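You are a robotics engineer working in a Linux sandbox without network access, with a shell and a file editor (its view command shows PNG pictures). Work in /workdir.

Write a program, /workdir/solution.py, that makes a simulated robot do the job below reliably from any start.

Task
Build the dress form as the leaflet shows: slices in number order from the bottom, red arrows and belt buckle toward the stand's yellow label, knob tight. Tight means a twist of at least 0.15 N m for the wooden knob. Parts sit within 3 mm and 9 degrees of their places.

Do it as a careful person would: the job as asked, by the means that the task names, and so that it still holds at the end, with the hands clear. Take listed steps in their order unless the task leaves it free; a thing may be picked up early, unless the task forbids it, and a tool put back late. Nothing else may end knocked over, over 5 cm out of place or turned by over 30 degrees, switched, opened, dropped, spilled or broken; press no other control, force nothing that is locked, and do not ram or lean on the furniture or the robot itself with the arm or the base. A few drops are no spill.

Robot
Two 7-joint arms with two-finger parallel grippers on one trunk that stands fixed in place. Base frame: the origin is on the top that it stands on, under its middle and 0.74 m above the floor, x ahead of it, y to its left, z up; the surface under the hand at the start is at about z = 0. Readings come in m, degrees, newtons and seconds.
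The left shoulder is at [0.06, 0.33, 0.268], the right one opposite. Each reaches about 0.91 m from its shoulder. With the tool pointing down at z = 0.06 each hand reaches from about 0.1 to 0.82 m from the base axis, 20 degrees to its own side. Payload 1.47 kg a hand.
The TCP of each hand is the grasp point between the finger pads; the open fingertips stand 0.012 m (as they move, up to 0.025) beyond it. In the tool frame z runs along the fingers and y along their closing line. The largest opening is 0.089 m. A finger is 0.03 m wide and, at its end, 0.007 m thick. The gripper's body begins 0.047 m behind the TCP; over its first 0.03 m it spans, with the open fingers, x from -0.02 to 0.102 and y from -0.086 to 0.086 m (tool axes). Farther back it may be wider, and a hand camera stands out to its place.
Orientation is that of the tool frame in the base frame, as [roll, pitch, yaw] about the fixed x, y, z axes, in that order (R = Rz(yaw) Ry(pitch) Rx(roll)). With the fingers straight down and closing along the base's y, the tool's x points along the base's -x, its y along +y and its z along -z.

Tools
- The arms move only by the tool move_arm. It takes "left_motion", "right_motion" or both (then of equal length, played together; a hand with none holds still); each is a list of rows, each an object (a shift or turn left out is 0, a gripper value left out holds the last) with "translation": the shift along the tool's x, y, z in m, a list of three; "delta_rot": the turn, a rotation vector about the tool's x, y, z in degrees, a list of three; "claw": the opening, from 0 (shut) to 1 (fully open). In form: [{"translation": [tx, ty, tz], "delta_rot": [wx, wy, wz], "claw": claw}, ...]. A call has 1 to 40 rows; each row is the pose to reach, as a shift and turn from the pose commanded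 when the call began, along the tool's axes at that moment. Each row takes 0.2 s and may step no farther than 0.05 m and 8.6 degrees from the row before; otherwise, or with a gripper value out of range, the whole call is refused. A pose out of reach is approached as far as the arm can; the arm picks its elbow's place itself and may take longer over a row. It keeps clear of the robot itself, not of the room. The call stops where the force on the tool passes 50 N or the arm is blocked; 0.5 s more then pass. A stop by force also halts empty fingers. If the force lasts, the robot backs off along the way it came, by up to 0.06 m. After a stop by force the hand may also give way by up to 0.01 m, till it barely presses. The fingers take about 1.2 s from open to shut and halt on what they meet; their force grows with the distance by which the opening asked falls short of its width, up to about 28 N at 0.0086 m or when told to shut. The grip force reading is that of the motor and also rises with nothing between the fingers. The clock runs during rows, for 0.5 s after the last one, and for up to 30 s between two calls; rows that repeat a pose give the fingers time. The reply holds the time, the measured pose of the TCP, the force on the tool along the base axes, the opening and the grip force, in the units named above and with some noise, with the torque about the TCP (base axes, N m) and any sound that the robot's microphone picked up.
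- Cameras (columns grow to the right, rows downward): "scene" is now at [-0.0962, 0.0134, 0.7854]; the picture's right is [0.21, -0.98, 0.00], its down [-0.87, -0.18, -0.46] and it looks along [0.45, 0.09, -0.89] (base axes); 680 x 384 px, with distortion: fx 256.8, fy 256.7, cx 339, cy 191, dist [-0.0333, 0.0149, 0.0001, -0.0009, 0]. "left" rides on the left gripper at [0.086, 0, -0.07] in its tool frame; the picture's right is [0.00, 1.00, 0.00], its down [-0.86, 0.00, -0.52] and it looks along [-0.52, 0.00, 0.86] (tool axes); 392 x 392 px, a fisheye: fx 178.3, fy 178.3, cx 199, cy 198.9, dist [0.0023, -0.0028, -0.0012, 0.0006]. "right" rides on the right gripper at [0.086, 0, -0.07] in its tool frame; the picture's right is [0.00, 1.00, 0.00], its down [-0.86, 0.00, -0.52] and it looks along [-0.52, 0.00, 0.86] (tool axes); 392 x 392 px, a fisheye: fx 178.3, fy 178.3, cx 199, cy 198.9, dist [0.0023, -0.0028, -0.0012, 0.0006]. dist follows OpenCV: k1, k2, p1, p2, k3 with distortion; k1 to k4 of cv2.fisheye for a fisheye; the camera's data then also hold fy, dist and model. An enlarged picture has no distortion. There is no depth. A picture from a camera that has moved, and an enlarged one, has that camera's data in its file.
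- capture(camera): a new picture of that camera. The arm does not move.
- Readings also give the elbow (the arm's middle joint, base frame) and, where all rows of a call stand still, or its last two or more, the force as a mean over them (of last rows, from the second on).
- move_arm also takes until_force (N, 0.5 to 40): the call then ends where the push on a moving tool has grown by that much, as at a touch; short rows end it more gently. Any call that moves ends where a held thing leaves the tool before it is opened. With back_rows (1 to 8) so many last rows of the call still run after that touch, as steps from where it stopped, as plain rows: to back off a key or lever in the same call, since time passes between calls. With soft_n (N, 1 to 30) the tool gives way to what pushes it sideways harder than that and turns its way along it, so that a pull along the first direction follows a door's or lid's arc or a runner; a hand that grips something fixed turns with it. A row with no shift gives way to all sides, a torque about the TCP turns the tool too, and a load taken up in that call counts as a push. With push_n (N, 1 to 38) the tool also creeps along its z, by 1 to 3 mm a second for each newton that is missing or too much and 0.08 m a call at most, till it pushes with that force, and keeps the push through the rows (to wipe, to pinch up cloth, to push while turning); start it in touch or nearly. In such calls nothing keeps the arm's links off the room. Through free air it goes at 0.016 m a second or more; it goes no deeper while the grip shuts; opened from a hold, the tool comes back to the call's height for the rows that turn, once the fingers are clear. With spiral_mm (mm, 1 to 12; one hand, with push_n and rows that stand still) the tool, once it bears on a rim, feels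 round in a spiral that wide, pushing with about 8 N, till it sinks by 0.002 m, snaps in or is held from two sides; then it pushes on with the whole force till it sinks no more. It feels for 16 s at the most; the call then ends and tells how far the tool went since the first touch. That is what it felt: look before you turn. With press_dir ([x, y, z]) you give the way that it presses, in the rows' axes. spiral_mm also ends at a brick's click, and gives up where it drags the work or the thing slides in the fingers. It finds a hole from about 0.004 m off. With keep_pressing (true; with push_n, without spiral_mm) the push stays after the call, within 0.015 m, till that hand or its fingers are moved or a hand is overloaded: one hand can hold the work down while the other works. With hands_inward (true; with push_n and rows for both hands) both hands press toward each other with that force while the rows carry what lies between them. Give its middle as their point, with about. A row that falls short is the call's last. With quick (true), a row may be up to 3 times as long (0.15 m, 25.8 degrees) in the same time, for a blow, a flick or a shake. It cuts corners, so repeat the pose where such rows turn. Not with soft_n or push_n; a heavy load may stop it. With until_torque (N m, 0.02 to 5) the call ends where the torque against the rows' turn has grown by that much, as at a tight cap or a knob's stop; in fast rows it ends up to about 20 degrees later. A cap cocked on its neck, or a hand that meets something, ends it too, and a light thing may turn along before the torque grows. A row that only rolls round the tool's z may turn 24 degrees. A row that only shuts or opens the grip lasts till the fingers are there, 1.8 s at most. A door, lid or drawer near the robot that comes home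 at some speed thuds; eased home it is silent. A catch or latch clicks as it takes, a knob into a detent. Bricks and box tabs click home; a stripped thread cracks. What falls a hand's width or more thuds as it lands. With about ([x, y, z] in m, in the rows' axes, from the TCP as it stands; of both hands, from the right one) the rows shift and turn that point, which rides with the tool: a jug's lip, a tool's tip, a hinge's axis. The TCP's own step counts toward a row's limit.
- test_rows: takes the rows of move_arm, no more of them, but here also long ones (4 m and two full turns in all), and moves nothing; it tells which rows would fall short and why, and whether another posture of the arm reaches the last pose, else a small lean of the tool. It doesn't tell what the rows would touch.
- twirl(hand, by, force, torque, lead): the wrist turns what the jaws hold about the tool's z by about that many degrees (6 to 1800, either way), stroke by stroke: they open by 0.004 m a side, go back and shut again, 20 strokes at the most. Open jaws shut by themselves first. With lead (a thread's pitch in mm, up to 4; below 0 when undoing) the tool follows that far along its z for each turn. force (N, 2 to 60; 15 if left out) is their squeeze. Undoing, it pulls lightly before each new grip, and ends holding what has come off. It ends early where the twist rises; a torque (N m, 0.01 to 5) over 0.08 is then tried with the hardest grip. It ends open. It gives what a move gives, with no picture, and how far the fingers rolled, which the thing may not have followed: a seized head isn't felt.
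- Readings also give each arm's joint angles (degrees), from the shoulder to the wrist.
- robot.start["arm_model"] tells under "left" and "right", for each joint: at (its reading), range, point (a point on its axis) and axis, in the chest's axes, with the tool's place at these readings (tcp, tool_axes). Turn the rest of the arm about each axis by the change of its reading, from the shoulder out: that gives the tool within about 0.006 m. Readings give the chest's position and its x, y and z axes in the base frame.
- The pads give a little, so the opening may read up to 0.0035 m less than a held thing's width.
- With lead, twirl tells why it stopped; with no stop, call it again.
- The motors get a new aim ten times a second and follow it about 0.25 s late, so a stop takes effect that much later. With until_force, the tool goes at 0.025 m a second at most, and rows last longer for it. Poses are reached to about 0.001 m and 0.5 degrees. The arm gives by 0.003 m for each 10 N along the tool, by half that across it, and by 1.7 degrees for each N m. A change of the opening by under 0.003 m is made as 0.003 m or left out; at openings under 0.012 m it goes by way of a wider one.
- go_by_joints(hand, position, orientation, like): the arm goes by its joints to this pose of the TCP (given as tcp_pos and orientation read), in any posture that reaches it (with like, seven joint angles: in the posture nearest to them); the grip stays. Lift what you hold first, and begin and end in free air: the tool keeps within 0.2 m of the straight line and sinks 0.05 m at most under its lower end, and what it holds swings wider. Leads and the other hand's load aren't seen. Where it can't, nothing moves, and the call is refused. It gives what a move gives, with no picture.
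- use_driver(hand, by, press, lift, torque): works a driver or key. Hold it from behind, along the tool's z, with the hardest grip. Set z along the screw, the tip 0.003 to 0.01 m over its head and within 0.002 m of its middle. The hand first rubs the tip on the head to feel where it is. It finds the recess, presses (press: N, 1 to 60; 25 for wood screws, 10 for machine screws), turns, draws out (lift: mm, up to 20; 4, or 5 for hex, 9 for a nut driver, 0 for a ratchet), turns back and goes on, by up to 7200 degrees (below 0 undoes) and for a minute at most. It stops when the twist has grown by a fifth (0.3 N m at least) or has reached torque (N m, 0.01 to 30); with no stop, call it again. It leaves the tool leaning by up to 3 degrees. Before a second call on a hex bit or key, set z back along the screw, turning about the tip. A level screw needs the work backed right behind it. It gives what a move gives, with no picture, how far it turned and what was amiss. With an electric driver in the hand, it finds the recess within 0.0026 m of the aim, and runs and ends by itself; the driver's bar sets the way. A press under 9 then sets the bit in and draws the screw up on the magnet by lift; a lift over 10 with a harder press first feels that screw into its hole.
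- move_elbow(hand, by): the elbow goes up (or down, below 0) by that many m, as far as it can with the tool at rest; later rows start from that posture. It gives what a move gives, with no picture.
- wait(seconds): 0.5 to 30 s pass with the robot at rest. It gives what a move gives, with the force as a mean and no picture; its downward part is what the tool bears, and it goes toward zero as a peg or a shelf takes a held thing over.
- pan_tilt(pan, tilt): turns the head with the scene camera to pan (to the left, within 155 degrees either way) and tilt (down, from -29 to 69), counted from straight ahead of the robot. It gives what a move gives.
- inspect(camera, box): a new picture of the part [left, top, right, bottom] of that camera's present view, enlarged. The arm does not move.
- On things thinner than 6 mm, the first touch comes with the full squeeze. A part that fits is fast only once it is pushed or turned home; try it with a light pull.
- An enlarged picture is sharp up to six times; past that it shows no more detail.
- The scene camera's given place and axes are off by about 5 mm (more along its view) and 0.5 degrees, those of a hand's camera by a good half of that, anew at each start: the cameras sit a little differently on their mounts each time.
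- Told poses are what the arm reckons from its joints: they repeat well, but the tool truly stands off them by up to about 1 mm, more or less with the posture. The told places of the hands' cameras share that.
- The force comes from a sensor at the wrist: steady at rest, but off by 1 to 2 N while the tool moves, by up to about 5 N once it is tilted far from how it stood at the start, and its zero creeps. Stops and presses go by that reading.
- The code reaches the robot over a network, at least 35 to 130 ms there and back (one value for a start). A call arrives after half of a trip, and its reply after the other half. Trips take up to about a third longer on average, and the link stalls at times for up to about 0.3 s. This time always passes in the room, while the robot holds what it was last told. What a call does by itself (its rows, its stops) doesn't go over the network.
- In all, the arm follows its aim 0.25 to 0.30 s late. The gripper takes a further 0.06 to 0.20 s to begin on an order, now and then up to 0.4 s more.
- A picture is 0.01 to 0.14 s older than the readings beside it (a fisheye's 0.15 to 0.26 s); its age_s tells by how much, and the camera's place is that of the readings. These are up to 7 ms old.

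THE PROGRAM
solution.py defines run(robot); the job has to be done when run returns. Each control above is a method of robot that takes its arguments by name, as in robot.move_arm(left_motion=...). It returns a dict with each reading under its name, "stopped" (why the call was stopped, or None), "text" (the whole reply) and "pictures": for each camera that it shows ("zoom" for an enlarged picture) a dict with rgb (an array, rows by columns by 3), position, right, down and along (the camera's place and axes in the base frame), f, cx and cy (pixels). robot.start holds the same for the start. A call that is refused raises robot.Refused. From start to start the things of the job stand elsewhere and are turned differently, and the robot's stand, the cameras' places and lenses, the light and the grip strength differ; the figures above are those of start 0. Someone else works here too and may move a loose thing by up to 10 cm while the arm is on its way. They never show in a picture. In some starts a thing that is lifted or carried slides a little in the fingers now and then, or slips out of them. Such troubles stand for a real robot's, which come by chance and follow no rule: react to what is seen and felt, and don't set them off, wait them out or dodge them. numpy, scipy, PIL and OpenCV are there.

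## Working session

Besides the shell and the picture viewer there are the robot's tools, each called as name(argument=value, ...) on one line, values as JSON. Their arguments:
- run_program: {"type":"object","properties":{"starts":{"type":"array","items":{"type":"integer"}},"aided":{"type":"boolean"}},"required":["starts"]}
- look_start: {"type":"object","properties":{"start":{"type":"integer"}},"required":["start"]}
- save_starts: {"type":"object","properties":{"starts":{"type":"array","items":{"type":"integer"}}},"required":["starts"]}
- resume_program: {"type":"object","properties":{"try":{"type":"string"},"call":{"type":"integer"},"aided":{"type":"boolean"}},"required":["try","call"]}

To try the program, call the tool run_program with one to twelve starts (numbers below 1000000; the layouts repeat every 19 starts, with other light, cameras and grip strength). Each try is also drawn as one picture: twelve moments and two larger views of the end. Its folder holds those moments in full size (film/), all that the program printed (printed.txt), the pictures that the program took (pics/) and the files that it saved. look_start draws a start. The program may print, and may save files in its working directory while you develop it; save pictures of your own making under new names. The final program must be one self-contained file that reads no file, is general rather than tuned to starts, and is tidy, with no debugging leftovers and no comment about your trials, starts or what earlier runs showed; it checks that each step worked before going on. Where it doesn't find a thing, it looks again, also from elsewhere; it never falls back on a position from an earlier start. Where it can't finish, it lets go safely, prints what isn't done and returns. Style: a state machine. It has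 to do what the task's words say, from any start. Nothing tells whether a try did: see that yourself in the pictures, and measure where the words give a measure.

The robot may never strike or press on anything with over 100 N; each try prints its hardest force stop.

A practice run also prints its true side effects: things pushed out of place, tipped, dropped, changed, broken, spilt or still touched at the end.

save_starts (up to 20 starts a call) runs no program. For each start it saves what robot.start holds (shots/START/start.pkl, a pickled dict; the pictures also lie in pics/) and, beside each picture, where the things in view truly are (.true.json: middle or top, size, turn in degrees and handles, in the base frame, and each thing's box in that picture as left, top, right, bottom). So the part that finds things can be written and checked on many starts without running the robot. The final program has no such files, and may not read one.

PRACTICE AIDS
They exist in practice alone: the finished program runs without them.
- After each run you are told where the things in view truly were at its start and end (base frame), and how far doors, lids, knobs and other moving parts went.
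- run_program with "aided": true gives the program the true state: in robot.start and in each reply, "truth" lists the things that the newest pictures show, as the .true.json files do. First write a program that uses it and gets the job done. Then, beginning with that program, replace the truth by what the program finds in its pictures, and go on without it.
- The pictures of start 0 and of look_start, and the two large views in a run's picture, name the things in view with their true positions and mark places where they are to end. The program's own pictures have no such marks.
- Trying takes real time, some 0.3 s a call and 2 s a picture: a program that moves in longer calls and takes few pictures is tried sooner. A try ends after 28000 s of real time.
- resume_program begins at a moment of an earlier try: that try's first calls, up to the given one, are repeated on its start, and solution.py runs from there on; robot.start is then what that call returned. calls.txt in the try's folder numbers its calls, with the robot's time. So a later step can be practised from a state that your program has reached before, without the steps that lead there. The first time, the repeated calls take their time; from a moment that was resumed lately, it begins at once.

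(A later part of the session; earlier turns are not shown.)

```bash
cd /workdir; cat src/h_grips.py
```

```text
# ---------------------------------------------------------------------------------- grips

HOVER = 0.095
FINGER_ROOM = 0.016

# Lean, and how far the fingertips' lowest corner stands from the middle toward the lean. A leaning
# hand lets the post pass beside it.
MOUNTING_LEANS = [(0, 0), (28, 0.007), (38, 0.008), (35, 0.009)]
MOVING_LEANS = [(0, 0), (-25, 0.006), (25, 0.006), (-45, 0.008)]
RIGHTING_LEANS = [(-55, 0.011), (-45, 0.011), (35, 0.011), (26, 0.011), (0, 0)]
TIPPING_LEANS = [(38, 0.008), (33, 0.008)]
TIPPING_TILT = 62


@dataclass
class Grip:
    arm: Arm
    tool: np.ndarray
    width: float
    held: np.ndarray

    @property
    def opening(self):
        return min(OPEN, self.width + FINGER_ROOM)

    @property
    def approach(self):
        return [shifted(self.tool, HOVER * UP), self.tool]

    @property
    def balls(self):
        return hand_balls(self.width, self.opening)


def nearest_alike(shape, pose, other):
    """Of the poses in which the part looks the same, the one nearest to another."""
    spin = yaw_of(inv(pose) @ other)
    return pose @ level((0, 0, 0), spin - wrap(spin, shape.symmetry) if shape.symmetry else spin)


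def underside(shape, pose):
    """The frame in the middle of the part's underside as it lies, and its size along that frame's axes."""
    axes = pose[:3, :3]
    if on_its_side(pose):
        across = np.cross(UP, axes[:, 2]) / norm(np.cross(UP, axes[:, 2]))
        axes = np.column_stack([axes[:, 2], across, np.cross(axes[:, 2], across)])
    elif upside_down(pose):
        axes = axes @ turn("x", 180)
    body = carry(pose, shape.body) @ axes
    middle = (body.min(0) + body.max(0)) / 2
    return frame(axes @ (middle[0], middle[1], body[:, 2].min()), axes), np.ptp(body, axis=0)


def grips(arm, shape, pose, leans, room, lengthwise=False):
    """Ways for the arm to take the part across its width, or its length too, each as low as the room allows."""
    base, size = underside(shape, pose)
    headings = {0: range(0, 360, 30), 180: range(0, 360, 90)}.get(shape.symmetry, (0, 180) + lengthwise * (90, 270))
    lowest = {KNOB: 0.012, NECK: 0.004}.get(shape, 0.0015)
    if on_its_side(pose):
        headings, lowest = (0, 180), 0.003
    for heading, (lean, offset) in product(headings, leans):
        width = size[0 if heading % 180 == 90 else 1] + (0.002 if shape is BELT else 0)
        axes = hand_axes(0, lean)
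        corner = axes @ (np.sign(lean) * FINGER_HALF_WIDTH, 0, fingertip(width))
        for lift in lowest + size[2] * np.array([0, 0.08, 0.18, 0.3]):
            tool = base @ level((0, 0, 0), heading) @ frame((np.sign(lean) * offset, 0, lift) - corner, axes)
            grip = Grip(arm, tool, width, inv(tool) @ pose)
            if width < OPEN - 0.01 and room.hand_gap(grip.approach, grip.balls) > 0:
                yield grip
                break


def load_balls(shape, held):
    """Balls in the tool frame that outline a held part."""
    return np.insert(carry(held, shape.body[::4]), 3, 0.003, axis=1)


def ease(grip, path, room, caution=1.0):
    """How well the arm can take the gripping hand along the path; None if it cannot."""
    if room.hand_gap(path, grip.balls) > 0.001 * (caution - 1):
        return max((score for score, _ in grip.arm.plan(path, room, caution)), default=None)
    return None


def retreat(tool):
    """The way on which the opened hand leaves a mounted part, and comes to look at it."""
    return [tool @ frame((0, 0, -0.035)), shifted(tool @ frame((0, 0, -0.05)), 0.045 * UP)]


def tipped(shape, side):
    """The pose of an upright part after it has been tilted about one end, but only so far that it falls back."""
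    hinge = frame((side * shape.size[0] / 2, 0, 0))
    return hinge @ frame(rotation=turn("y", side * TIPPING_TILT)) @ inv(hinge)


class Planner:
    """Finds out how to take the part that is due, and where to set it down if it needs a second grip."""

    def __init__(self, bench, arms):
        self.bench, self.arms = bench, arms
        self.shunned = []

    def nearer_first(self, place):
        return sorted(self.arms, key=lambda arm: norm(place - arm.chain.shoulder) + 0.05 * arm.parked)

    def untried(self, grip):
        return not any(arm is grip.arm and distance(tool, grip.tool) < 0.015 and angle(tool, grip.tool) < 8
                       for arm, tool in self.shunned)

    def mounting_path(self, grip, stand, caution=1.0):
        """The best way for the hand from above the post to the part's place, with its ease; or None."""
        shape, ways = self.bench.due, []
        room = self.bench.room(without=shape, margin=0.003 * caution)
        for yaw in range(0, 360, shape.symmetry or 45):
            seat = stand @ level(shape.seat * UP, yaw)
            path = [at_height(seat, stand[2, 3] + POST_HEIGHT + 0.02) @ inv(grip.held), seat @ inv(grip.held)]
            leaving = retreat(path[1])
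            if score := ease(grip, path + leaving + [at_height(leaving[-1], TRAVEL_HEIGHT - 0.03)], room, caution):
                ways.append((score - 0.0003 * angle(grip.tool, path[0]), path))
        return max(ways, key=lambda way: way[0], default=None)

    def mounting_grip(self, pose):
        """The best grip that takes the part from this pose straight onto the post, or None."""
        if upside_down(pose):
            return None
        for margin, lean in product((0.005, 0.0015), RIGHTING_LEANS if on_its_side(pose) else MOUNTING_LEANS):
            room, rated = self.bench.room(without=self.bench.due, margin=margin), []
            for grip in (grip for arm in self.arms for grip in grips(arm, self.bench.due, pose, [lean], room)):
                taking = self.untried(grip) and ease(grip, grip.approach, room)
                if mounting := taking and self.mounting_path(grip, self.bench.stand):
                    change = 0.06 * grip.arm.parked + 0.0004 * angle(grip.arm.aim, grip.tool)
                    rated.append((taking + mounting[0] - change, grip))
            if rated:
                return max(rated, key=lambda rating: rating[0])[1]
        return None

    def resting_path(self, grip, upright, caution=1.0):
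        """A way to set the held part down on the board, and the pose that it has then; or None.

        It is to end upright, or else as it lay, and where the next grip is possible.
        """
        shape, lay = self.bench.due, grip.tool @ grip.held
        room = self.bench.room(without=shape)
        rest = np.eye(4) if upright else laid(shape, lay[:3, :3])
        tipping = upright and upside_down(lay)
        releases = [shifted(tipped(shape, side), lift * UP) for side in (-1, 1) for lift in (0.002, 0.01, 0.02)
                    ] if tipping else [shifted(rest, 0.002 * UP)]
        for spot in self.bench.free_spots(shape)[:8]:
            places = [level(spot, yaw_of(self.bench.stand) + yaw) for yaw in range(0, 360, 30)]
            for place in sorted(places, key=lambda place: angle(grip.tool, place @ rest @ inv(grip.held))):
                tools = [place @ release @ inv(grip.held) for release in releases]
                paths = ([shifted(tool, 0.06 * UP), tool] for tool in tools)
                path = next((path for path in paths if ease(grip, path + retreat(path[1]), room, caution)), None)
                if path and (self.mounting_grip(place) if upright else self.moving_grip(place @ rest, True)):
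                    return path, place @ rest
        return None

    def moving_grip(self, pose, upright):
        """A grip that takes the part from this pose to a better place, upright or as it lies; or None."""
        leans = MOVING_LEANS
        if upright and tilt_of(pose) > 45:
            leans = TIPPING_LEANS if upside_down(pose) else RIGHTING_LEANS
        for margin, arm in product((0.004, 0.001), self.nearer_first(pose[:3, 3])):
            room = self.bench.room(without=self.bench.due, margin=margin)
            for grip in grips(arm, self.bench.due, pose, leans, room, lengthwise=leans is MOVING_LEANS):
                if self.untried(grip) and ease(grip, grip.approach, room) and self.resting_path(grip, upright):
                    return grip
        return None

    def grip_for(self, pose):
        """The grip that brings the part nearest to its place, or None."""
        if self.bench.due.on_edge(pose):
            return None
        return (self.mounting_grip(pose) or self.moving_grip(pose, upright=True)
                or tilt_of(pose) > 45 and self.moving_grip(pose, upright=False) or None)

    def has_room(self, pose):
        """Whether a hand could take the part with ease if it lay like this."""
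        shape, room = self.bench.due, self.bench.room(without=self.bench.due, margin=0.007)
        return any(ease(grip, grip.approach, room) for arm in self.nearer_first(pose[:3, 3])
                   for grip in grips(arm, shape, pose, MOVING_LEANS, room))

    def slides(self, pose):
        """Lists of steps over the table that the part can make, the most useful first.

        A part that leans on the leaflet is to pass its end, and any other tilted one to go the way that it faces.
        """
        shape, room = self.bench.due, self.bench.room(without=self.bench.due, margin=0.001)
        body, middle, spots = carry(pose, shape.body), carry(pose, shape.middle), self.bench.free_spots(shape)
        facing = pose[:3, 2] * (1, 1, 0) * (shape is not KNOB)
        along, ahead, _ = carry(inv(self.bench.leaflet), middle)
        if norm(facing) > 0.2 and abs(along) < 0.23 and ahead > -0.025:
            yield [step * self.bench.leaflet[:3, 0] for step in sorted((-0.27 - along, 0.27 - along), key=abs)]
        rated = []
        for bearing, length in product(range(0, 360, 20), (0.03, 0.05, 0.08)):
            way = turn("z", bearing)[:, 0]
            gaps = room.gap(body + 0.004 * UP + np.linspace(0, length, 9)[:, None, None] * way, 0)
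            gain = np.subtract(*(min(norm(middle + far * way - spot) for spot in spots) for far in (0, length)))
            if gaps.min() > min(gaps[0], 0) - 0.001 - 0.01 * norm(facing):
                rated.append((gain - 0.6 * length + 0.2 * abs(facing @ way), length * way))
        steps = [step for _, step in sorted(rated, key=lambda rating: -rating[0])]
        if norm(facing) < 0.2:
            yield [step for step in steps if self.has_room(shifted(pose, step))]
        yield steps

    def pushes(self, pose, step, aside):
        """Ways for closed fingers to come down behind the part and push it, `aside` half widths off its middle."""
        shape, balls, way = self.bench.due, hand_balls(0.0), step / norm(step)
        crowded, room = self.bench.room(margin=0.001), self.bench.room(without=shape, margin=0.002)
        body, across = carry(pose, shape.body), np.cross(UP, way)
        spot = carry(pose, shape.middle) + aside * np.ptp(body @ across) / 2 * across - 0.2 * np.ptp(body[:, 2]) * UP
        for lean, side in product((0, -25, 25, -50), (90, 270, 0, 180)):
            axes = hand_axes(np.degrees(np.arctan2(way[1], way[0])) + side, lean)
            within = frame(spot - axes @ (np.sign(lean) * FINGER_HALF_WIDTH, 0, fingertip(0)), axes)
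            starts = (shifted(within, -back * way) for back in np.arange(0.015, 0.08, 0.003))
            start = next((start for start in starts if crowded.hand_gap([start], balls) > 0.002), within)
            path = [shifted(start, offset) for offset in (HOVER * UP, 0 * UP, step, step + HOVER * UP)]
            if crowded.hand_gap(path[:2], balls) > 0 and room.hand_gap(path, balls) > 0:
                if room.hand_gap(path[3:], hand_balls(OPEN)) > 0:
                    yield path

    def push_for(self, pose):
        """An arm and a way for its closed fingers to push the part to where it can be taken; or None."""
        room = self.bench.room(without=self.bench.due, margin=0.002)
        for steps in self.slides(pose):
            for aside, step in product((0, 0.6, -0.6, 0.9, -0.9), steps):
                for path, arm in product(self.pushes(pose, step, aside), self.nearer_first(pose[:3, 3])):
                    if arm.plan(path, room):
                        return arm, path[:3]
        return None
```

```bash
cd /workdir; cat src/i_job.py
```

```text
# ---------------------------------------------------------------------------------- the job

ATTEMPTS = 14
TIGHTENING_TORQUE = 0.22


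class Job:
    """The state machine. Each state is a method that does one step, checks it and gives the next state."""

    def __init__(self, robot):
        self.robot = robot
        self.arms = [Arm(robot, "left"), Arm(robot, "right")]
        self.head = Eye(robot, "scene")
        self.bench = Bench()
        self.planner = Planner(self.bench, self.arms)
        self.stands = {}
        self.arm = None
        self.grip = None
        self.seat = None
        self.holding = False
        self.tight = False
        self.views = []
        self.vain_views = []
        self.attempts = 0
        self.failure = None

    @property
    def shape(self):
        return self.bench.due

    def run(self, state):
        while state is not None:
            try:
                state = state()
            except (Trouble, ValueError, self.robot.Refused) as trouble:
                state = self.after(trouble)

    def after(self, trouble):
        self.attempts += 1
        self.failure = str(trouble)
        return self.finish if self.attempts > ATTEMPTS + 1 else self.recover

    # ------------------------------------------------------------------ helpers of the states

    def use(self, arm):
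        for other in self.arms:
            if other is not arm:
                other.park(self.bench.room(margin=0))
        self.arm = arm

    def view_from_elsewhere(self, arm, place, earlier, range_=0.16, best_lean=0):
        """Brings the arm's camera to face the place, from a side unlike those of the earlier views."""
        room, balls = self.bench.room(margin=0.012), hand_balls(OPEN)
        options = []
        for heading, lean, further in product(range(0, 360, 30), (-25, -10, 5, 25), (0, 0.05, 0.1)):
            axes = hand_axes(heading, lean)
            pose = frame(place - axes @ carry(arm.mount, (0, 0, range_ + further)), axes)
            novelty = min([80] + [angle(pose @ arm.mount, view.told) for view in earlier])
            hidden = self.bench.post_hides(place, carry(pose, arm.mount[:3, 3]))
            effort = 0.1 * angle(arm.aim, pose) + abs(lean - best_lean) + 400 * further
            options.append((effort - novelty + 100 * hidden, pose))
        for _, pose in sorted(options, key=lambda option: option[0]):
            if room.hand_gap([pose, at_height(pose, TRAVEL_HEIGHT)], balls) > 0 and arm.plan([pose], room):
                self.use(arm)
                arm.travel([pose], self.bench.room(), balls)
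                return True
        return False

    def observe(self, shape):
        """Looks at a loose part from where the hand stands; gives the view, or None if it is not there."""
        known = self.bench.parts[shape]
        view = self.arm.look(known.place, shape.size[0] / 2 + (0.016 if self.arm.calibrated else 0.03))
        seen = fit(shape, [view], known.pose)
        if shape is KNOB or seen.fallen or seen.score < 0.7:
            seen = max(seen, self.bench.sightings([view]).get(shape, seen), key=lambda sighting: sighting.rank)
        if seen.sure and not self.bench.is_another(view, seen):
            self.bench.place(seen, 10 if shape is KNOB else 3)
            return view
        del self.bench.parts[shape]
        self.vain_views.append(view)
        self.bench.note([self.arm.look(known.place, 0.14)])
        return None

    # ------------------------------------------------------------------ finding everything

    def survey(self):
        """Both arms out of the way, and the head's camera over the whole table."""
        bench = self.bench
        for arm in self.arms:
            arm.rise(bench.room(margin=0))
        self.use(None)
        self.robot.pan_tilt(pan=0, tilt=64)
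        whole = self.head.enlarge((0, 0, *self.head.lens["rgb"].shape[1::-1]))
        if bench.board is None:
            bench.board = find_sheet(whole, BOARD, np.arange(0.2, 0.5, 0.005), np.arange(-0.25, 0.25, 0.005))
            bench.leaflet = find_sheet(whole, LEAFLET, bench.board[0, 3] + np.arange(0.12, 0.3, 0.005),
                                       np.arange(-0.35, 0.35, 0.005))
        tiles = [self.head.zoom(whole.told, carry(bench.board, oblong(0.2, 0.14, 0.01) + (x, y, 0)))
                 for y in (-0.19, -0.02, 0.14) for x in (-0.3, 0, 0.3)]
        seen = bench.note(tiles)
        if STAND in seen and not self.stands:
            bench.stand = seen[STAND].pose
        if bench.stand is None:
            bench.board = None
            raise Trouble("the stand is not to be seen")
        return self.choose

    def calibrate(self):
        """Finds how a hand's camera sits on its mount, from four views of one slice."""
        arm = next(arm for arm in self.arms if not arm.calibrated)
        handy = carry(self.bench.board, (-0.18 * arm.chain.side, -0.02, 0))
        slices = sorted((part for part in self.bench.parts.values() if part.shape.number),
                        key=lambda part: norm(part.place - handy))
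        if not slices:
            raise Trouble("no slice is to be seen")
        shape, views = slices[self.attempts % len(slices)].shape, []
        for lean in (-25, 25, -10, 25):
            if not self.view_from_elsewhere(arm, self.bench.parts[shape].place, views, best_lean=lean):
                raise Trouble(f"the {arm.name} camera cannot get to {shape.name}")
            views.append(self.observe(shape))
            if views[-1] is None:
                raise Trouble(f"{shape.name} is not where it was")
        start = self.bench.parts[shape].pose
        pose, score = refine(shape, views, at_height(start, BOARD_HEIGHT), LYING_LOOSE,
                             (0.012, 0.009, 0.006, 0.004, 0.002, 0.001), arm.eye)
        if score < 0.75:
            arm.eye.correction = np.eye(4)
            raise Trouble(f"the {arm.name} camera's views do not agree")
        self.bench.parts[shape].pose = pose
        arm.calibrated = True
        return self.locate_post

    def measure_stand(self, mark):
        """The stand's pose by two looks at the mark, which is the stand itself or a part on it; or None."""
        arm, rough, views = self.arm, self.bench.stand, []
        seat = shifted(rough, mark.seat * UP)
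        target, lean = (LABEL.mean(0) / 2, 0) if mark is STAND else (mark.middle, 25)
        place = carry(seat, target)
        while len(views) < 2 and self.view_from_elsewhere(arm, place, views + self.vain_views, 0.19, lean):
            views.append(arm.look(carry(seat, mark.middle), mark.size[0] / 2 + 0.02))
        if not views:
            return None
        if mark is STAND:
            pose, score = refine(mark, views, seat, LYING_FLAT, (0.015, 0.01, 0.006, 0.003, 0.0015))
            label, label_score = refine(LABEL_FACE, views, pose, LYING_LEVEL, (0.003, 0.0015, 0.001))
            pose = level(pose[:3, 3], yaw_of(label if label_score > 0.6 else pose))
        else:
            pose, score = refine(mark, views, seat, ON_THE_POST, (0.007, 0.004, 0.002, 0.001))
            pose = shifted(rough, (pose - seat)[:3, 3] * (1, 1, 0))
        if score > 0.3 + 0.1 * (mark is not STAND):
            return pose
        self.vain_views += views
        return None

    def locate_post(self):
        """Measures where the stand is in the working arm's own reckoning, by its top part or else by its label."""
        blocks = [shape for shape in self.bench.mounted if shape not in (BELT, CHOKER, KNOB)]
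        poses = map(self.measure_stand, blocks[-1:] + [STAND])
        pose = next((pose for pose in poses if pose is not None), None)
        if pose is None:
            self.stands.clear()
            self.failure = "the stand is not where it seemed to be"
            self.attempts += 1
            return self.survey
        if not self.bench.measured:
            self.head.shift((pose - self.bench.stand)[:3, 3])
            self.bench.shift((pose - self.bench.stand)[:3, 3])
        self.stands[self.arm] = self.bench.stand = pose
        return self.choose

    def search(self):
        """Looks for a missing part with the hands' cameras, first where the head cannot see."""
        spots = [(0, 0.11, 0.01)] + [(x, y, 0.01) for y in (-0.08, 0.12, -0.24) for x in (-0.38, 0.38, -0.17, 0.17)]
        for spot in carry(self.bench.board, spots):
            for arm in self.planner.nearer_first(spot):
                if self.view_from_elsewhere(arm, spot, [], 0.26):
                    self.bench.note([arm.look(spot, 0.15)])
                    break
            if self.shape in self.bench.parts:
                return self.choose
        self.attempts += 3
        self.failure = f"{self.shape.name} is not to be found"
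        if self.arm not in self.stands:
            return self.locate_post
        return self.check

    # ------------------------------------------------------------------ one part after the other

    def choose(self):
        if self.tight or self.attempts > ATTEMPTS:
            return self.finish
        if KNOB in self.bench.mounted:
            return self.tighten
        if not all(arm.calibrated for arm in self.arms):
            return self.calibrate
        if self.shape not in self.bench.parts:
            return self.search
        self.views = []
        return self.plan if self.shape.number and not self.attempts else self.inspect

    def inspect(self):
        """A look at the part from a side of its own."""
        place, earlier = self.bench.parts[self.shape].place, self.views + self.vain_views
        if not any(self.view_from_elsewhere(arm, place, earlier) for arm in self.planner.nearer_first(place)):
            raise Trouble(f"no camera can get to {self.shape.name}")
        view = self.observe(self.shape)
        if view is None:
            return self.lost
        self.views = [view]
        return self.plan

    def lost(self):
        self.attempts += 1
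        self.failure = f"{self.shape.name} was not where it had been seen"
        return self.choose if self.shape in self.bench.parts else self.survey

    def plan(self):
        self.grip = self.planner.grip_for(self.bench.parts[self.shape].pose)
        if self.grip:
            self.use(self.grip.arm)
            return self.hover if self.arm in self.stands else self.locate_post
        if not self.views:
            return self.inspect
        self.planner.shunned = []
        return self.push

    def push(self):
        """Pushes a part that cannot be taken to where it lies flat and has room."""
        part = self.bench.parts[self.shape]
        self.failure = f"there is no room to take {self.shape.name}"
        way = self.planner.push_for(part.pose)
        if way is None:
            raise Trouble(self.failure)
        arm, (above, start, end) = way
        self.use(arm)
        arm.set_opening(0)
        arm.travel([above, start, end], self.bench.room(), hand_balls(0.0))
        arm.go(start, step=0.005, until_force=6)
        if arm.move(end, step=0.004, until_force=4):
            self.stands.clear()
        part.pose = shifted(part.pose, 0.9 * (arm.aim - start)[:3, 3])
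        arm.go(shifted(arm.aim, 0.004 * (start - end)[:3, 3] / distance(start, end)))
        arm.go(shifted(arm.aim, HOVER * UP))
        arm.set_opening(OPEN)
        self.attempts += 1
        return self.choose

    def hover(self):
        """Comes above the part and measures it once more."""
        grip, shape = self.grip, self.shape
        expected = self.bench.parts[shape].pose
        room = self.bench.room(without=shape, margin=0.001)
        self.planner.shunned.append((grip.arm, grip.tool))
        grip.arm.travel(grip.approach, self.bench.room(), hand_balls(OPEN))
        view = self.observe(shape)
        if view is None:
            return self.lost
        seen = self.bench.parts[shape]
        both = fit(shape, self.views[-1:] + [view], seen.pose)
        if both.score > 0.8 * seen.score:
            self.bench.place(both, 10 if shape is KNOB else 3)
        self.views.append(view)
        pose = nearest_alike(shape, self.bench.parts[shape].pose, expected)
        grip.tool = pose @ inv(grip.held)
        if angle(pose, expected) < 25 and room.hand_gap(grip.approach, grip.balls) > -0.0015:
            if grip.arm.can_follow(grip.approach, room, LESS_CAUTION):
                return self.pick
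        else:
            self.planner.shunned.pop()
        self.attempts += len(self.views) > 2
        return self.plan if self.attempts <= ATTEMPTS else self.choose

    def pick(self):
        grip, arm = self.grip, self.arm
        arm.go(shifted(grip.tool, 0.07 * UP), opening=grip.opening)
        arm.go(shifted(grip.tool, 0.03 * UP), step=0.005, settle=True, until_force=8)
        arm.move(grip.tool, step=0.004, until_force=6)
        if (arm.pose - grip.tool)[2, 3] > 0.003:
            raise Trouble(f"the hand met something on its way to {self.shape.name}")
        arm.set_opening(0)
        if not -0.01 < arm.opening - grip.width < 0.004:
            raise Trouble(f"the fingers did not close on {self.shape.name} as they should")
        self.holding = True
        self.planner.shunned.pop()
        grip.held = frame((inv(arm.pose) @ grip.tool)[:3, 3] * (1, 0, 1)) @ grip.held
        arm.go(shifted(arm.aim, 0.02 * UP), step=0.01)
        arm.go(shifted(arm.aim, 0.045 * UP), settle=True)
        return self.carry_to_post

    def measure_load(self):
        """Looks at how the part sits in the fingers; tells whether it could be made out."""
        grip, arm, shape = self.grip, self.arm, self.shape
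        pose = arm.pose @ grip.held
        view = arm.look(carry(pose, shape.middle), shape.size[0] / 2 + 0.006, shape.size[2] + 0.016)
        pose, score = refine(shape, [view], pose, IN_THE_FINGERS, (0.005, 0.003, 0.002, 0.001))
        if score > 0.4:
            grip.held = inv(arm.pose) @ pose
        return score > 0.4

    def carry_to_post(self):
        """Brings the part over the post, and measures how it sits in the fingers."""
        grip, arm, shape = self.grip, self.arm, self.shape
        way = self.planner.mounting_path(grip, self.stands[arm], LESS_CAUTION)
        if way is None:
            return self.set_down
        arm.travel(way[1], self.bench.room(without=shape), np.vstack([grip.balls, load_balls(shape, grip.held)]))
        self.seat = way[1][-1] @ grip.held
        if not self.measure_load():
            return self.set_down
        path = [arm.aim, self.tool_for(shape.seat + 0.003)]
        return self.thread if self.bench.room(without=shape, margin=0).hand_gap(path, grip.balls) > 0 else self.set_down

    def tool_for(self, height):
        """The tool's pose that has the held part over its place, at this height above the stand's foot."""
        return at_height(self.seat, self.bench.stand[2, 3] + height) @ inv(self.grip.held)

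    def load_height(self):
        return (self.arm.pose @ self.grip.held - self.bench.stand)[2, 3]

    def lower_to(self, height, **options):
        return self.arm.move(shifted(self.arm.aim, (height - self.load_height()) * UP), **options)

    def thread(self):
        """Feels the part's way over the edge at which it may catch."""
        arm, shape, entry = self.arm, self.shape, entry_height(self.shape)
        ring = shape in GOES_ROUND
        for height in (POST_HEIGHT + 0.012, entry + 0.012 if ring else POST_HEIGHT + 0.004):
            arm.go(self.tool_for(height), step=0.02, settle=True)
            arm.catch_up(0)
        arm.go(self.tool_for((entry if ring else POST_HEIGHT) + 0.003), settle=True)
        at_rest = arm.force
        for tried in range(10):
            self.lower_to(entry - 0.005, step=0.001 if ring else 0.002, until_force=4)
            if self.load_height() > entry - 0.004:
                self.lower_to(self.load_height() - (0.002 if ring else 0.006), step=0.001, soft_n=1.5)
            if self.load_height() < entry - 0.004:
                return self.lower
            force = arm.force - at_rest
            if force[2] > 2.5:
                arm.move(shifted(arm.aim, (0.005 if ring else 0.008) * UP + self.way_in(force, tried)))
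                arm.catch_up(0)
        self.stands.pop(arm)
        raise Trouble(f"{shape.name} does not go on")

    def way_in(self, force, tried):
        """The step sideways for a part that has caught: as it is pushed, or to the next spot of a small spiral."""
        if norm(force[:2]) > 2:
            return 0.001 * force * (1, 1, 0) / norm(force[:2])
        spot = self.seat[:3, 3] + 0.0007 * np.sqrt(tried) * turn("z", 137.5 * tried)[:, 0]
        return (spot - carry(self.arm.pose, self.grip.held[:3, 3])) * (1, 1, 0)

    def lower(self):
        """Takes the part down until it rests."""
        seat = self.shape.seat
        for _ in range(3):
            if self.load_height() > seat + 0.012:
                self.lower_to(seat + 0.007, step=0.012, soft_n=2)
            self.lower_to(seat - 0.003, step=0.002, until_force=5)
            if self.load_height() < seat + 0.002:
                break
            self.lower_to(self.load_height() - 0.002, step=0.001, soft_n=2)
        if self.load_height() > seat + 0.012:
            raise Trouble(f"{self.shape.name} does not go down")
        return self.release

    def release(self):
        arm = self.arm
        arm.set_opening(self.grip.opening)
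        self.holding = False
        clear, above = retreat(arm.aim)
        arm.reach(clear, opening=OPEN, step=0.02)
        arm.reach(above, settle=True)
        return self.check

    def find_on_post(self, shape):
        """The pose of the part on the post, looked for from up to three sides; or None."""
        arm, stand, views = self.arm, self.stands.get(self.arm, self.bench.stand), []
        while len(views) < 3:
            for perch, spread in perches(shape):
                view = arm.look(carry(stand @ perch, shape.middle), shape.size[0] / 2 + 0.012, 0.04)
                askew = spread is LYING_LOOSE
                pose, score = refine(shape, [view], stand @ perch, spread, askew * (0.007,) + (0.004, 0.002, 0.001))
                if score > (0.55 if askew else 0.45):
                    return pose
            views.append(view)
            if not self.view_from_elsewhere(arm, carry(stand, shape.middle + shape.seat * UP), views):
                break
        return None

    def check(self):
        """Looks whether the part has come to its place on the stand."""
        arm, shape = self.arm, self.shape
        self.bench.parts.pop(shape, None)
        pose = self.find_on_post(shape)
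        if pose is None:
            raise Trouble(f"{shape.name} is not on the stand")
        offset = (pose - self.stands[arm])[:3, 3] - shape.seat * UP
        if norm(offset) > 0.004 or tilt_of(pose) > 5:
            self.bench.parts[shape] = Sighting(shape, pose, 1)
            raise Trouble(f"{shape.name} is caught above its place")
        if shape not in GOES_ROUND:
            self.stands[arm] = self.bench.stand = shifted(self.stands[arm], offset * (0.7, 0.7, 0))
        if shape in GOES_ROUND.values():
            self.stands = {arm: self.stands[arm]}
        self.bench.mounted.append(shape)
        self.attempts, self.vain_views, self.planner.shunned = 0, [], []
        return self.choose

    def tighten(self):
        """Takes the knob, which rests on the thread, from straight above and screws it down."""
        arm, room = self.arm, self.bench.room()
        if arm not in self.stands:
            return self.locate_post
        height = KNOB.seat + 0.009 + fingertip(KNOB.size[0])
        tools = [self.stands[arm] @ frame(height * UP, hand_axes(heading, 0)) for heading in range(0, 360, 30)]
        ways = [(score - 0.001 * abs(posture[6]), tool) for tool in tools for score, posture in arm.plan([tool], room)]
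        if not ways:
            self.use(next(other for other in self.arms if other is not arm))
            raise Trouble(f"the {arm.name} hand cannot get above the knob")
        tool = max(ways, key=lambda way: way[0])[1]
        arm.travel([shifted(tool, 0.045 * UP), tool], room, hand_balls(OPEN))
        arm.go(tool, opening=KNOB.size[0] + FINGER_ROOM, step=0.008)
        for _ in range(6):
            if stopped := arm.twirl(1440, TIGHTENING_TORQUE, THREAD_PITCH_MM):
                break
        self.tight = "torque asked for" in (stopped or "")
        self.failure = f"the knob did not come tight ({stopped or 'it turns on'})"
        arm.set_opening(KNOB.size[0] + FINGER_ROOM)
        arm.go(shifted(arm.aim, 0.045 * UP), step=0.015)
        arm.set_opening(OPEN)
        return self.check_knob

    def check_knob(self):
        """Looks from the side whether the knob has come all the way down."""
        arm, views = self.arm, []
        home = shifted(self.stands[arm], (KNOB.seat - THREAD_LENGTH) * UP)
        while len(views) < 3 and self.view_from_elsewhere(arm, carry(home, KNOB.middle), views, best_lean=25):
            views.append(arm.look(carry(home, KNOB.middle), 0.025, 0.05))
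            pose, score = refine(KNOB, views[-1:], shifted(home, 0.002 * UP), ON_THE_THREAD, (0.005, 0.003, 0.001))
            if score > 0.45:
                break
        else:
            self.tight = False
            self.bench.mounted.remove(KNOB)
            return self.check
        self.tight &= pose[2, 3] < home[2, 3] + 0.003
        self.attempts += 3 * (not self.tight)
        return self.choose

    def set_down(self):
        """Puts the held part on the board, to take it anew."""
        grip, arm, shape = self.grip, self.arm, self.shape
        ways = (self.planner.resting_path(grip, *how) for how in product((True, False), (1, LESS_CAUTION)))
        way = next(filter(None, ways), None)
        if way is None:
            raise Trouble(f"there is no room to set {shape.name} down")
        path, pose = way
        arm.travel(path, self.bench.room(without=shape), np.vstack([grip.balls, load_balls(shape, grip.held)]))
        arm.go(shifted(path[1], 0.02 * UP))
        arm.move(shifted(path[1], -0.008 * UP), step=0.003, until_force=4)
        arm.set_opening(grip.opening)
        self.holding = False
        self.bench.parts[shape] = Sighting(shape, pose, 1)
        clear, above = retreat(arm.aim)
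        arm.reach(clear, step=0.015)
        arm.go(above)
        arm.set_opening(OPEN)
        self.attempts += 1
        self.failure = f"no grip brought {shape.name} onto the post"
        return self.choose

    def recover(self):
        """Gets the working hand clear, and goes on from what is to be seen then."""
        arm, shape = self.arm, self.shape
        if arm is None or arm.parked:
            return self.survey
        at_post = norm((arm.pose - self.bench.stand)[:2, 3]) < 0.045
        slipped_at_post = at_post and self.holding
        if self.holding:
            arm.set_opening(0)
            if arm.opening > self.grip.width - 0.012:
                self.lower_to(max(at_post * (POST_HEIGHT + 0.02), self.load_height() + 0.04), step=0.015, soft_n=3)
                return self.set_down
            self.holding = False
            self.bench.parts.pop(shape, None)
        arm.set_opening(max(arm.opening, self.grip.opening if self.grip else OPEN))
        arm.move(shifted(arm.aim, max(0.04, 0.14 - arm.aim[2, 3]) * UP), step=0.02)
        arm.move(arm.aim, opening=OPEN, settle=True)
        if shape in self.bench.mounted:
            return self.choose
        if shape in self.bench.parts and self.attempts % 4:
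            self.bench.note([arm.look(self.bench.parts[shape].place, 0.13)])
            return self.choose
        return self.check if slipped_at_post else self.survey

    def finish(self):
        """Lays down what is still held, and takes both hands clear."""
        if self.holding:
            with suppress(Trouble, self.robot.Refused):
                self.lower_to(-BOARD_HEIGHT, step=0.005, until_force=4)
                self.arm.set_opening(self.grip.opening)
        for arm in self.arms:
            with suppress(Trouble, self.robot.Refused):
                arm.park(self.bench.room(margin=0))
        missing = [shape.name for shape in ORDER if shape not in self.bench.mounted]
        if self.tight:
            print("The dress form is built and its knob is tight.")
        else:
            print(f"Not done: {', '.join(missing + ['tightening the knob'])}; {self.failure}.")


def run(robot):
    job = Job(robot)
    job.run(job.survey)
```

```bash
cd /workdir; cat src/f_arm.py src/g_bench.py
```

```text
# ---------------------------------------------------------------------------------- the robot

PARKED_POSTURE = np.array([15.0, -45, -45, 106, -31, 107, 60])
READY_POSTURE = np.array([15.0, -15, 0, 100, 0, 95, 0])


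class Trouble(Exception):
    """A step did not work out; the state machine decides how to go on."""


class Eye:
    """One camera. `correction` takes its told pose to its true one."""

    def __init__(self, robot, name):
        self.robot, self.name = robot, name
        self.lens = robot.start["pictures"][name]
        self.correction = np.eye(4)
        self.last_view = None
        colours = self.lens["rgb"].reshape(-1, 3).astype(float)
        lit = colours[(colours.min(1) > 30) & (colours.max(1) < 235)]
        greys = lit[np.ptp(lit, axis=1) < 0.3 * lit.max(1)]
        self.cast = np.median(greys / greys[:, 1:2], axis=0)

    def pixels(self, rays):
        """Where directions in the camera's frame fall in its whole picture."""
        k, off_axis = self.lens["dist"], np.maximum(np.hypot(rays[:, 0], rays[:, 1]), 1e-9)
        if self.lens["model"] == "fisheye":
            bent = np.arctan2(off_axis, rays[:, 2])
        else:
            bent = off_axis / np.maximum(rays[:, 2], 1e-3)
        bent = bent * (1 + k[0] * bent ** 2 + k[1] * bent ** 4)
        return rays[:, :2] * (self.lens["f"] * bent / off_axis)[:, None] + (self.lens["cx"], self.lens["cy"])

    def zoom(self, told, points):
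        """An enlarged picture that holds the points, taken from the told pose of the camera."""
        height, width = self.lens["rgb"].shape[:2]
        pixels = self.pixels(carry(inv(told @ self.correction), points))
        low = np.clip(pixels.min(0), 0, (width - 20, height - 20))
        high = np.clip(pixels.max(0), low + 20, (width, height))
        return self.enlarge((*low, *high))

    def enlarge(self, box):
        reply = self.robot.inspect(camera=self.name, box=[int(round(edge)) for edge in box])
        self.last_view = View(reply["pictures"]["zoom"], self)
        return self.last_view

    def shift(self, offset):
        """Corrects the camera's place, as it stood last, by an offset in the base frame."""
        self.correction = inv(self.last_view.told) @ shifted(self.last_view.pose, offset)


class Arm:
    """One arm with its hand and camera. `aim` follows the pose that the robot was last told."""

    def __init__(self, robot, name):
        self.robot, self.name = robot, name
        start = robot.start
        self.readings = start
        chest = frame(start["chest position"], Rotation.from_matrix(np.transpose(start["chest axes"])).as_matrix())
        self.chain = Chain(start["arm_model"][name], chest)
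        self.eye = Eye(robot, name)
        self.mount = inv(self.pose) @ camera_pose(start["pictures"][name])
        self.aim = self.pose
        self.calibrated = False
        self.parked = False

    def read(self, key):
        return np.array(self.readings[f"{self.name}_{key}"], float)

    @property
    def pose(self):
        return frame(self.read("tcp_pos"), turn("xyz", self.read("orientation")))

    @property
    def opening(self):
        return float(self.read("gripper_width"))

    @property
    def posture(self):
        return self.read("joint angles")[None]

    @property
    def force(self):
        return self.read("contact_force")

    def rows(self, pose, step):
        step = max(step, distance(self.aim, pose) / 36)
        relative = [inv(self.aim) @ station for station in stations([self.aim, pose], step, 7)[1:]]
        return [{"translation": row[:3, 3].tolist(), "delta_rot": np.degrees(rotation_vector(row)).tolist()}
                for row in relative]

    def move(self, pose, step=0.04, opening=None, settle=False, **options):
        """Goes straight to the pose; gives the reason if the robot stopped on the way."""
        rows = self.rows(pose, step)
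        if opening is not None:
            rows[0]["claw"] = float(np.clip(opening / OPEN, 0, 1))
        if settle:
            rows += [dict(rows[-1]), dict(rows[-1])]
        self.parked = False
        self.readings = self.robot.move_arm(**{f"{self.name}_motion": rows}, **options)
        stopped, start, way = self.readings["stopped"], self.aim, (pose - self.aim)[:3, 3]
        if stopped and norm(way) > 1e-4:
            self.aim = between(start, pose, (self.pose - start)[:3, 3] @ way / (way @ way))
        else:
            self.aim = pose
        self.catch_up(0 if "soft_n" in options or "push_n" in options else 0.0012 if settle else 0.003)
        return stopped

    def catch_up(self, play):
        """Sets `aim` right by the readings, if they differ from it by more than the arm's play."""
        if angle(self.aim, self.pose) > 1:
            self.aim = self.pose
        elif distance(self.aim, self.pose) > play:
            self.aim = frame(self.pose[:3, 3], self.aim[:3, :3])

    def reach(self, pose, **options):
        """Moves through free air, and makes up for a small miss; tells whether the arm got to the pose."""
        for _ in range(3):
            if stopped := self.move(pose, **options):
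                raise Trouble(f"the {self.name} hand was stopped ({stopped})")
            if not 0 < distance(self.aim, pose) < 0.015:
                break
        return distance(self.pose, pose) < 0.004 and angle(self.pose, pose) < 2

    def go(self, pose, **options):
        if not self.reach(pose, **options):
            raise Trouble(f"the {self.name} hand fell short")

    def set_opening(self, opening):
        self.readings = self.robot.move_arm(**{f"{self.name}_motion": [{"claw": float(min(opening / OPEN, 1))}]})

    def twirl(self, degrees, torque, lead):
        """Screws what lies between the fingers; gives the reason if the robot stopped early."""
        self.readings = self.robot.twirl(hand=self.name, by=degrees, torque=torque, lead=lead)
        self.aim = self.pose
        return self.readings["stopped"]

    def ways_up(self, room):
        """Poses at travel height that the arm can go straight to, with the hand more upright and a step aside."""
        balls, ahead = hand_balls(self.opening), self.chain.shoulder + (0.35, 0, 0)
        upright = frame(self.aim[:3, 3], hand_axes(yaw_of(self.aim @ FLIPPED), 0))
        for far, share in product((0.05, 0.12), (0.3, 1, 0)):
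            over = at_height(between(self.aim, upright, share), TRAVEL_HEIGHT)
            poses = [shifted(over, far * turn("z", bearing)[:, 0]) for bearing in range(0, 360, 45)]
            for pose in sorted(poses, key=lambda pose: norm(pose[:3, 3] - ahead)):
                clear = room.hand_gap([self.aim, pose], balls) > min(0, room.hand_gap([self.aim], balls) - 0.002)
                posture, reached = self.chain.solve(pose, self.posture)
                if clear and reached[0] and self.chain.slack(posture)[0] > 0:
                    yield pose
                    break

    def rise(self, room):
        """Goes up to travel height, straight if it can."""
        if self.aim[2, 3] > TRAVEL_HEIGHT - 0.01 or self.reach(at_height(self.aim, TRAVEL_HEIGHT)):
            return
        for pose in self.ways_up(room):
            if self.aim[2, 3] > TRAVEL_HEIGHT - 0.01 or self.reach(pose):
                return
        if self.aim[2, 3] < TRAVEL_HEIGHT - 0.03:
            raise Trouble(f"the {self.name} hand cannot rise")

    def by_joints(self, pose, posture):
        """Goes by the joints from one high pose to another; tells whether the robot found a way."""
        euler = Rotation.from_matrix(pose[:3, :3]).as_euler("xyz", degrees=True)
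        try:
            self.readings = self.robot.go_by_joints(hand=self.name, position=pose[:3, 3].tolist(),
                                                    orientation=euler.tolist(), like=posture.tolist())
        except self.robot.Refused:
            return False
        self.parked, self.aim = False, pose
        self.catch_up(0.003)
        if self.readings["stopped"]:
            raise Trouble(f"the {self.name} arm was held up ({self.readings['stopped']})")
        return True

    def swing(self, pose, postures):
        """Goes by the joints to the pose in one of the postures, if need be by way of an easy posture."""
        for roll in (None, self.posture[0, 6], postures[0][6]):
            if roll is not None:
                easy = np.append(READY_POSTURE[:6], np.clip(roll, -150, 150))
                self.by_joints(self.chain.forward(easy[None])[0][0], easy)
            if any(self.by_joints(pose, posture) for posture in postures[:2]):
                return
        raise Trouble(f"the {self.name} arm found no way")

    def plan(self, path, room, caution=1.0):
        """(Score, posture) of each way to come down from travel height and follow the path, the best first."""
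        path = [at_height(path[0], max(TRAVEL_HEIGHT, path[0][2, 3]))] + list(path)
        postures, ways = self.chain.postures(path[0]), []
        if len(postures):
            scores = self.chain.rate(postures, path, room, caution) - 1e-4 * abs(postures - self.posture).max(1)
            for index in np.argsort(-scores):
                if np.isfinite(scores[index]) and all(abs(postures[index] - other).max() > 20 for _, other in ways):
                    ways.append((scores[index], postures[index]))
        return ways

    def can_follow(self, path, room, caution=1.0):
        """Whether the arm can go on along the path as it stands."""
        return np.isfinite(self.chain.rate(self.posture, [self.aim] + list(path), room, caution)[0])

    def travel(self, path, room, balls):
        """Goes to the path's first pose, low if there is room, in a posture that can follow the rest."""
        goal = path[0]
        for height in (0, 0.14, TRAVEL_HEIGHT):
            route = [at_height(pose, height) for pose in (self.aim, goal) if pose[2, 3] < height] + [goal]
            if room.hand_gap([self.aim] + route, balls) > 0.004 and self.can_follow(route + path[1:], room):
                if all(self.reach(pose, settle=pose is goal) for pose in route):
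                    return
                break
        ways = self.plan(path, room) or self.plan(path, room, LESS_CAUTION)
        if not ways:
            raise Trouble(f"the {self.name} arm has no way there")
        self.rise(room)
        self.swing(at_height(goal, max(TRAVEL_HEIGHT, goal[2, 3])), [posture for _, posture in ways])
        self.go(goal, settle=True)

    def park(self, room):
        if not self.parked:
            self.rise(room)
            side = self.chain.side
            self.swing(frame((0.2, side * 0.64, 0.42), hand_axes(side * 90, 0)), [PARKED_POSTURE])
            self.parked = True

    def look(self, place, radius, height=0.02):
        """An enlarged picture of an upright cylinder about that place."""
        rims = np.vstack([circle(radius, z) for z in (-height / 2, height / 2)])
        return self.eye.zoom(self.pose @ self.mount, rims + place)


# ---------------------------------------------------------------------------------- the bench

class Bench:
    """What the cameras have shown so far."""

    def __init__(self):
        self.parts = {}
        self.mounted = []
        self.board = self.leaflet = self.stand = None
        self.measured = False

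    @property
    def due(self):
        """The part whose turn it is."""
        return ORDER[min(len(self.mounted), len(ORDER) - 1)]

    def is_drawing(self, view, sighting):
        """Whether what was seen is printed on the leaflet."""
        sheet = self.leaflet @ frame(rotation=turn("x", 60))
        across = view.on_plane(view.project(sighting.place), sheet)[0]
        return carry(inv(sheet), sighting.place)[2] < 0 and abs(across) < 0.215

    def is_another(self, view, sighting):
        """Whether what looks like a fallen part is something else.

        It is, if the part stands upright elsewhere, or if another part or the label is known to be there.
        """
        if not sighting.fallen or self.stand is None:
            return sighting.fallen
        known = self.parts.get(sighting.shape)
        if known and not known.fallen and norm(known.place - sighting.place) > 0.06:
            return True
        others = [other.place for other in self.parts.values() if other.shape is not sighting.shape]
        others += [carry(self.stand, shape.middle + shape.seat * UP) for shape in [LABEL_FACE, *self.mounted]]
        return any(norm(view.on_plane(view.project(other), frame(sighting.place))) < 0.025 for other in others)

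    def sightings(self, views):
        """The best sighting of each thing in the pictures that is on the table and not yet mounted."""
        found = []
        for view in views:
            for sighting in find_parts(view, self.due):
                ray = sighting.place - view.pose[:3, 3]
                near = norm((sighting.place - self.board[:3, 3])[:2]) < 0.7 and -ray[2] > 0.4 * norm(ray)
                mistaken = self.is_drawing(view, sighting) or self.is_another(view, sighting)
                if near and not mistaken and sighting.shape not in self.mounted:
                    found.append(sighting)
        found.sort(key=lambda sighting: sighting.rank)
        return {sighting.shape: sighting for sighting in found}

    def place(self, sighting, doubt):
        """Notes where a part is. One that is tilted by less than `doubt` degrees is taken to lie flat."""
        shape, place = sighting.shape, sighting.place
        over = FLIPPED if upside_down(sighting.pose) else np.eye(4)
        if tilt_of(sighting.pose @ over) < doubt:
            on_board = (abs(carry(inv(self.board), place)) < BOARD.size / 2)[:2].all()
            place[2] = max(place[2], on_board * BOARD_HEIGHT + shape.size[2] / 2 - 0.0005)
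            sighting.pose = level(place, yaw_of(sighting.pose @ over)) @ over @ frame(-shape.middle)
        self.parts[shape] = sighting

    def note(self, views):
        seen = self.sightings(views)
        for shape, sighting in seen.items():
            if shape is not STAND:
                self.place(sighting, 30 if shape is KNOB else 8)
        return seen

    def shift(self, offset):
        """Corrects what the head has seen by what a hand has measured."""
        self.measured = True
        self.board, self.leaflet = shifted(self.board, offset), shifted(self.leaflet, offset)
        for sighting in self.parts.values():
            sighting.pose = shifted(sighting.pose, offset)

    def room(self, without=None, margin=0.003):
        room = Room()
        if self.stand is None:
            return room
        board, leaflet = self.board, self.leaflet
        room.add_solid([(UP, carry(board, (0, 0, BOARD_HEIGHT)))] + [
            (side * board[:3, axis], carry(board, side * (BOARD.size / 2 + margin) * (1, 1, 0)))
            for axis in (0, 1) for side in (-1, 1)])
        room.add_solid([(leaflet[:3, :3] @ (0, -0.866, 0.5), carry(leaflet, (0, -0.005 - margin, 0))),
                        (UP, (0, 0, 0.275))] +
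                       [(side * leaflet[:3, 0], carry(leaflet, (side * (0.215 + margin), 0, 0))) for side in (-1, 1)])
        room.add_solid([(-leaflet[:3, 1], carry(leaflet, (0, 0.17, 0)))])
        for side in (-1, 1):
            room.add_solid([(board[:3, :3] @ (-1.2 * side, 0, 1), carry(board, (side * 0.455, 0, 0))), (UP, 0.3 * UP)])
            room.add_solid([(-side * board[:3, 0], carry(board, (side * 0.485, 0, 0))), (UP, 0.125 * UP)])
        for radius, top in ((0.06, 0.016), (0.018, SLICES[0].seat), (POST_RADIUS, POST_HEIGHT + margin)):
            room.add_prism(self.stand[:2, 3], radius + margin, self.stand[2, 3] + top)
        for shape in self.mounted:
            room.add_part(shape, shifted(self.stand, shape.seat * UP), 0.001, 0)
        for shape, sighting in self.parts.items():
            if shape is not without:
                room.add_part(shape, sighting.pose, margin, margin)
        return room

    def post_hides(self, place, lens):
        """Whether the stand may be in the way of a look from the lens at a place beside it."""
        ray = np.linspace(place, lens, 12) - self.stand[:3, 3]
        near = (norm(ray[:, :2], axis=1) < 0.05) & (ray[:, 2] < POST_HEIGHT)
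        return near.any() and not near[0]

    def free_spots(self, shape):
        """Places on the board for the part, those with more room round them first."""
        spots = carry(self.board, [(x, y, BOARD_HEIGHT) for x in np.arange(-0.3, 0.301, 0.02)
                                   for y in np.arange(-0.09, 0.051, 0.02)])
        gaps = np.minimum(norm((spots - self.stand[:3, 3])[:, :2], axis=1) - 0.09, 0.1)
        for other, sighting in self.parts.items():
            if other is not shape:
                gaps = np.minimum(gaps, norm((spots - sighting.place)[:, :2], axis=1) - other.size[0] / 2)
        chosen = []
        for index in np.argsort(-gaps):
            if gaps[index] > shape.size[0] / 2 + 0.005 and all(norm(spots[index] - spot) > 0.05 for spot in chosen):
                chosen.append(spots[index])
        return chosen
```

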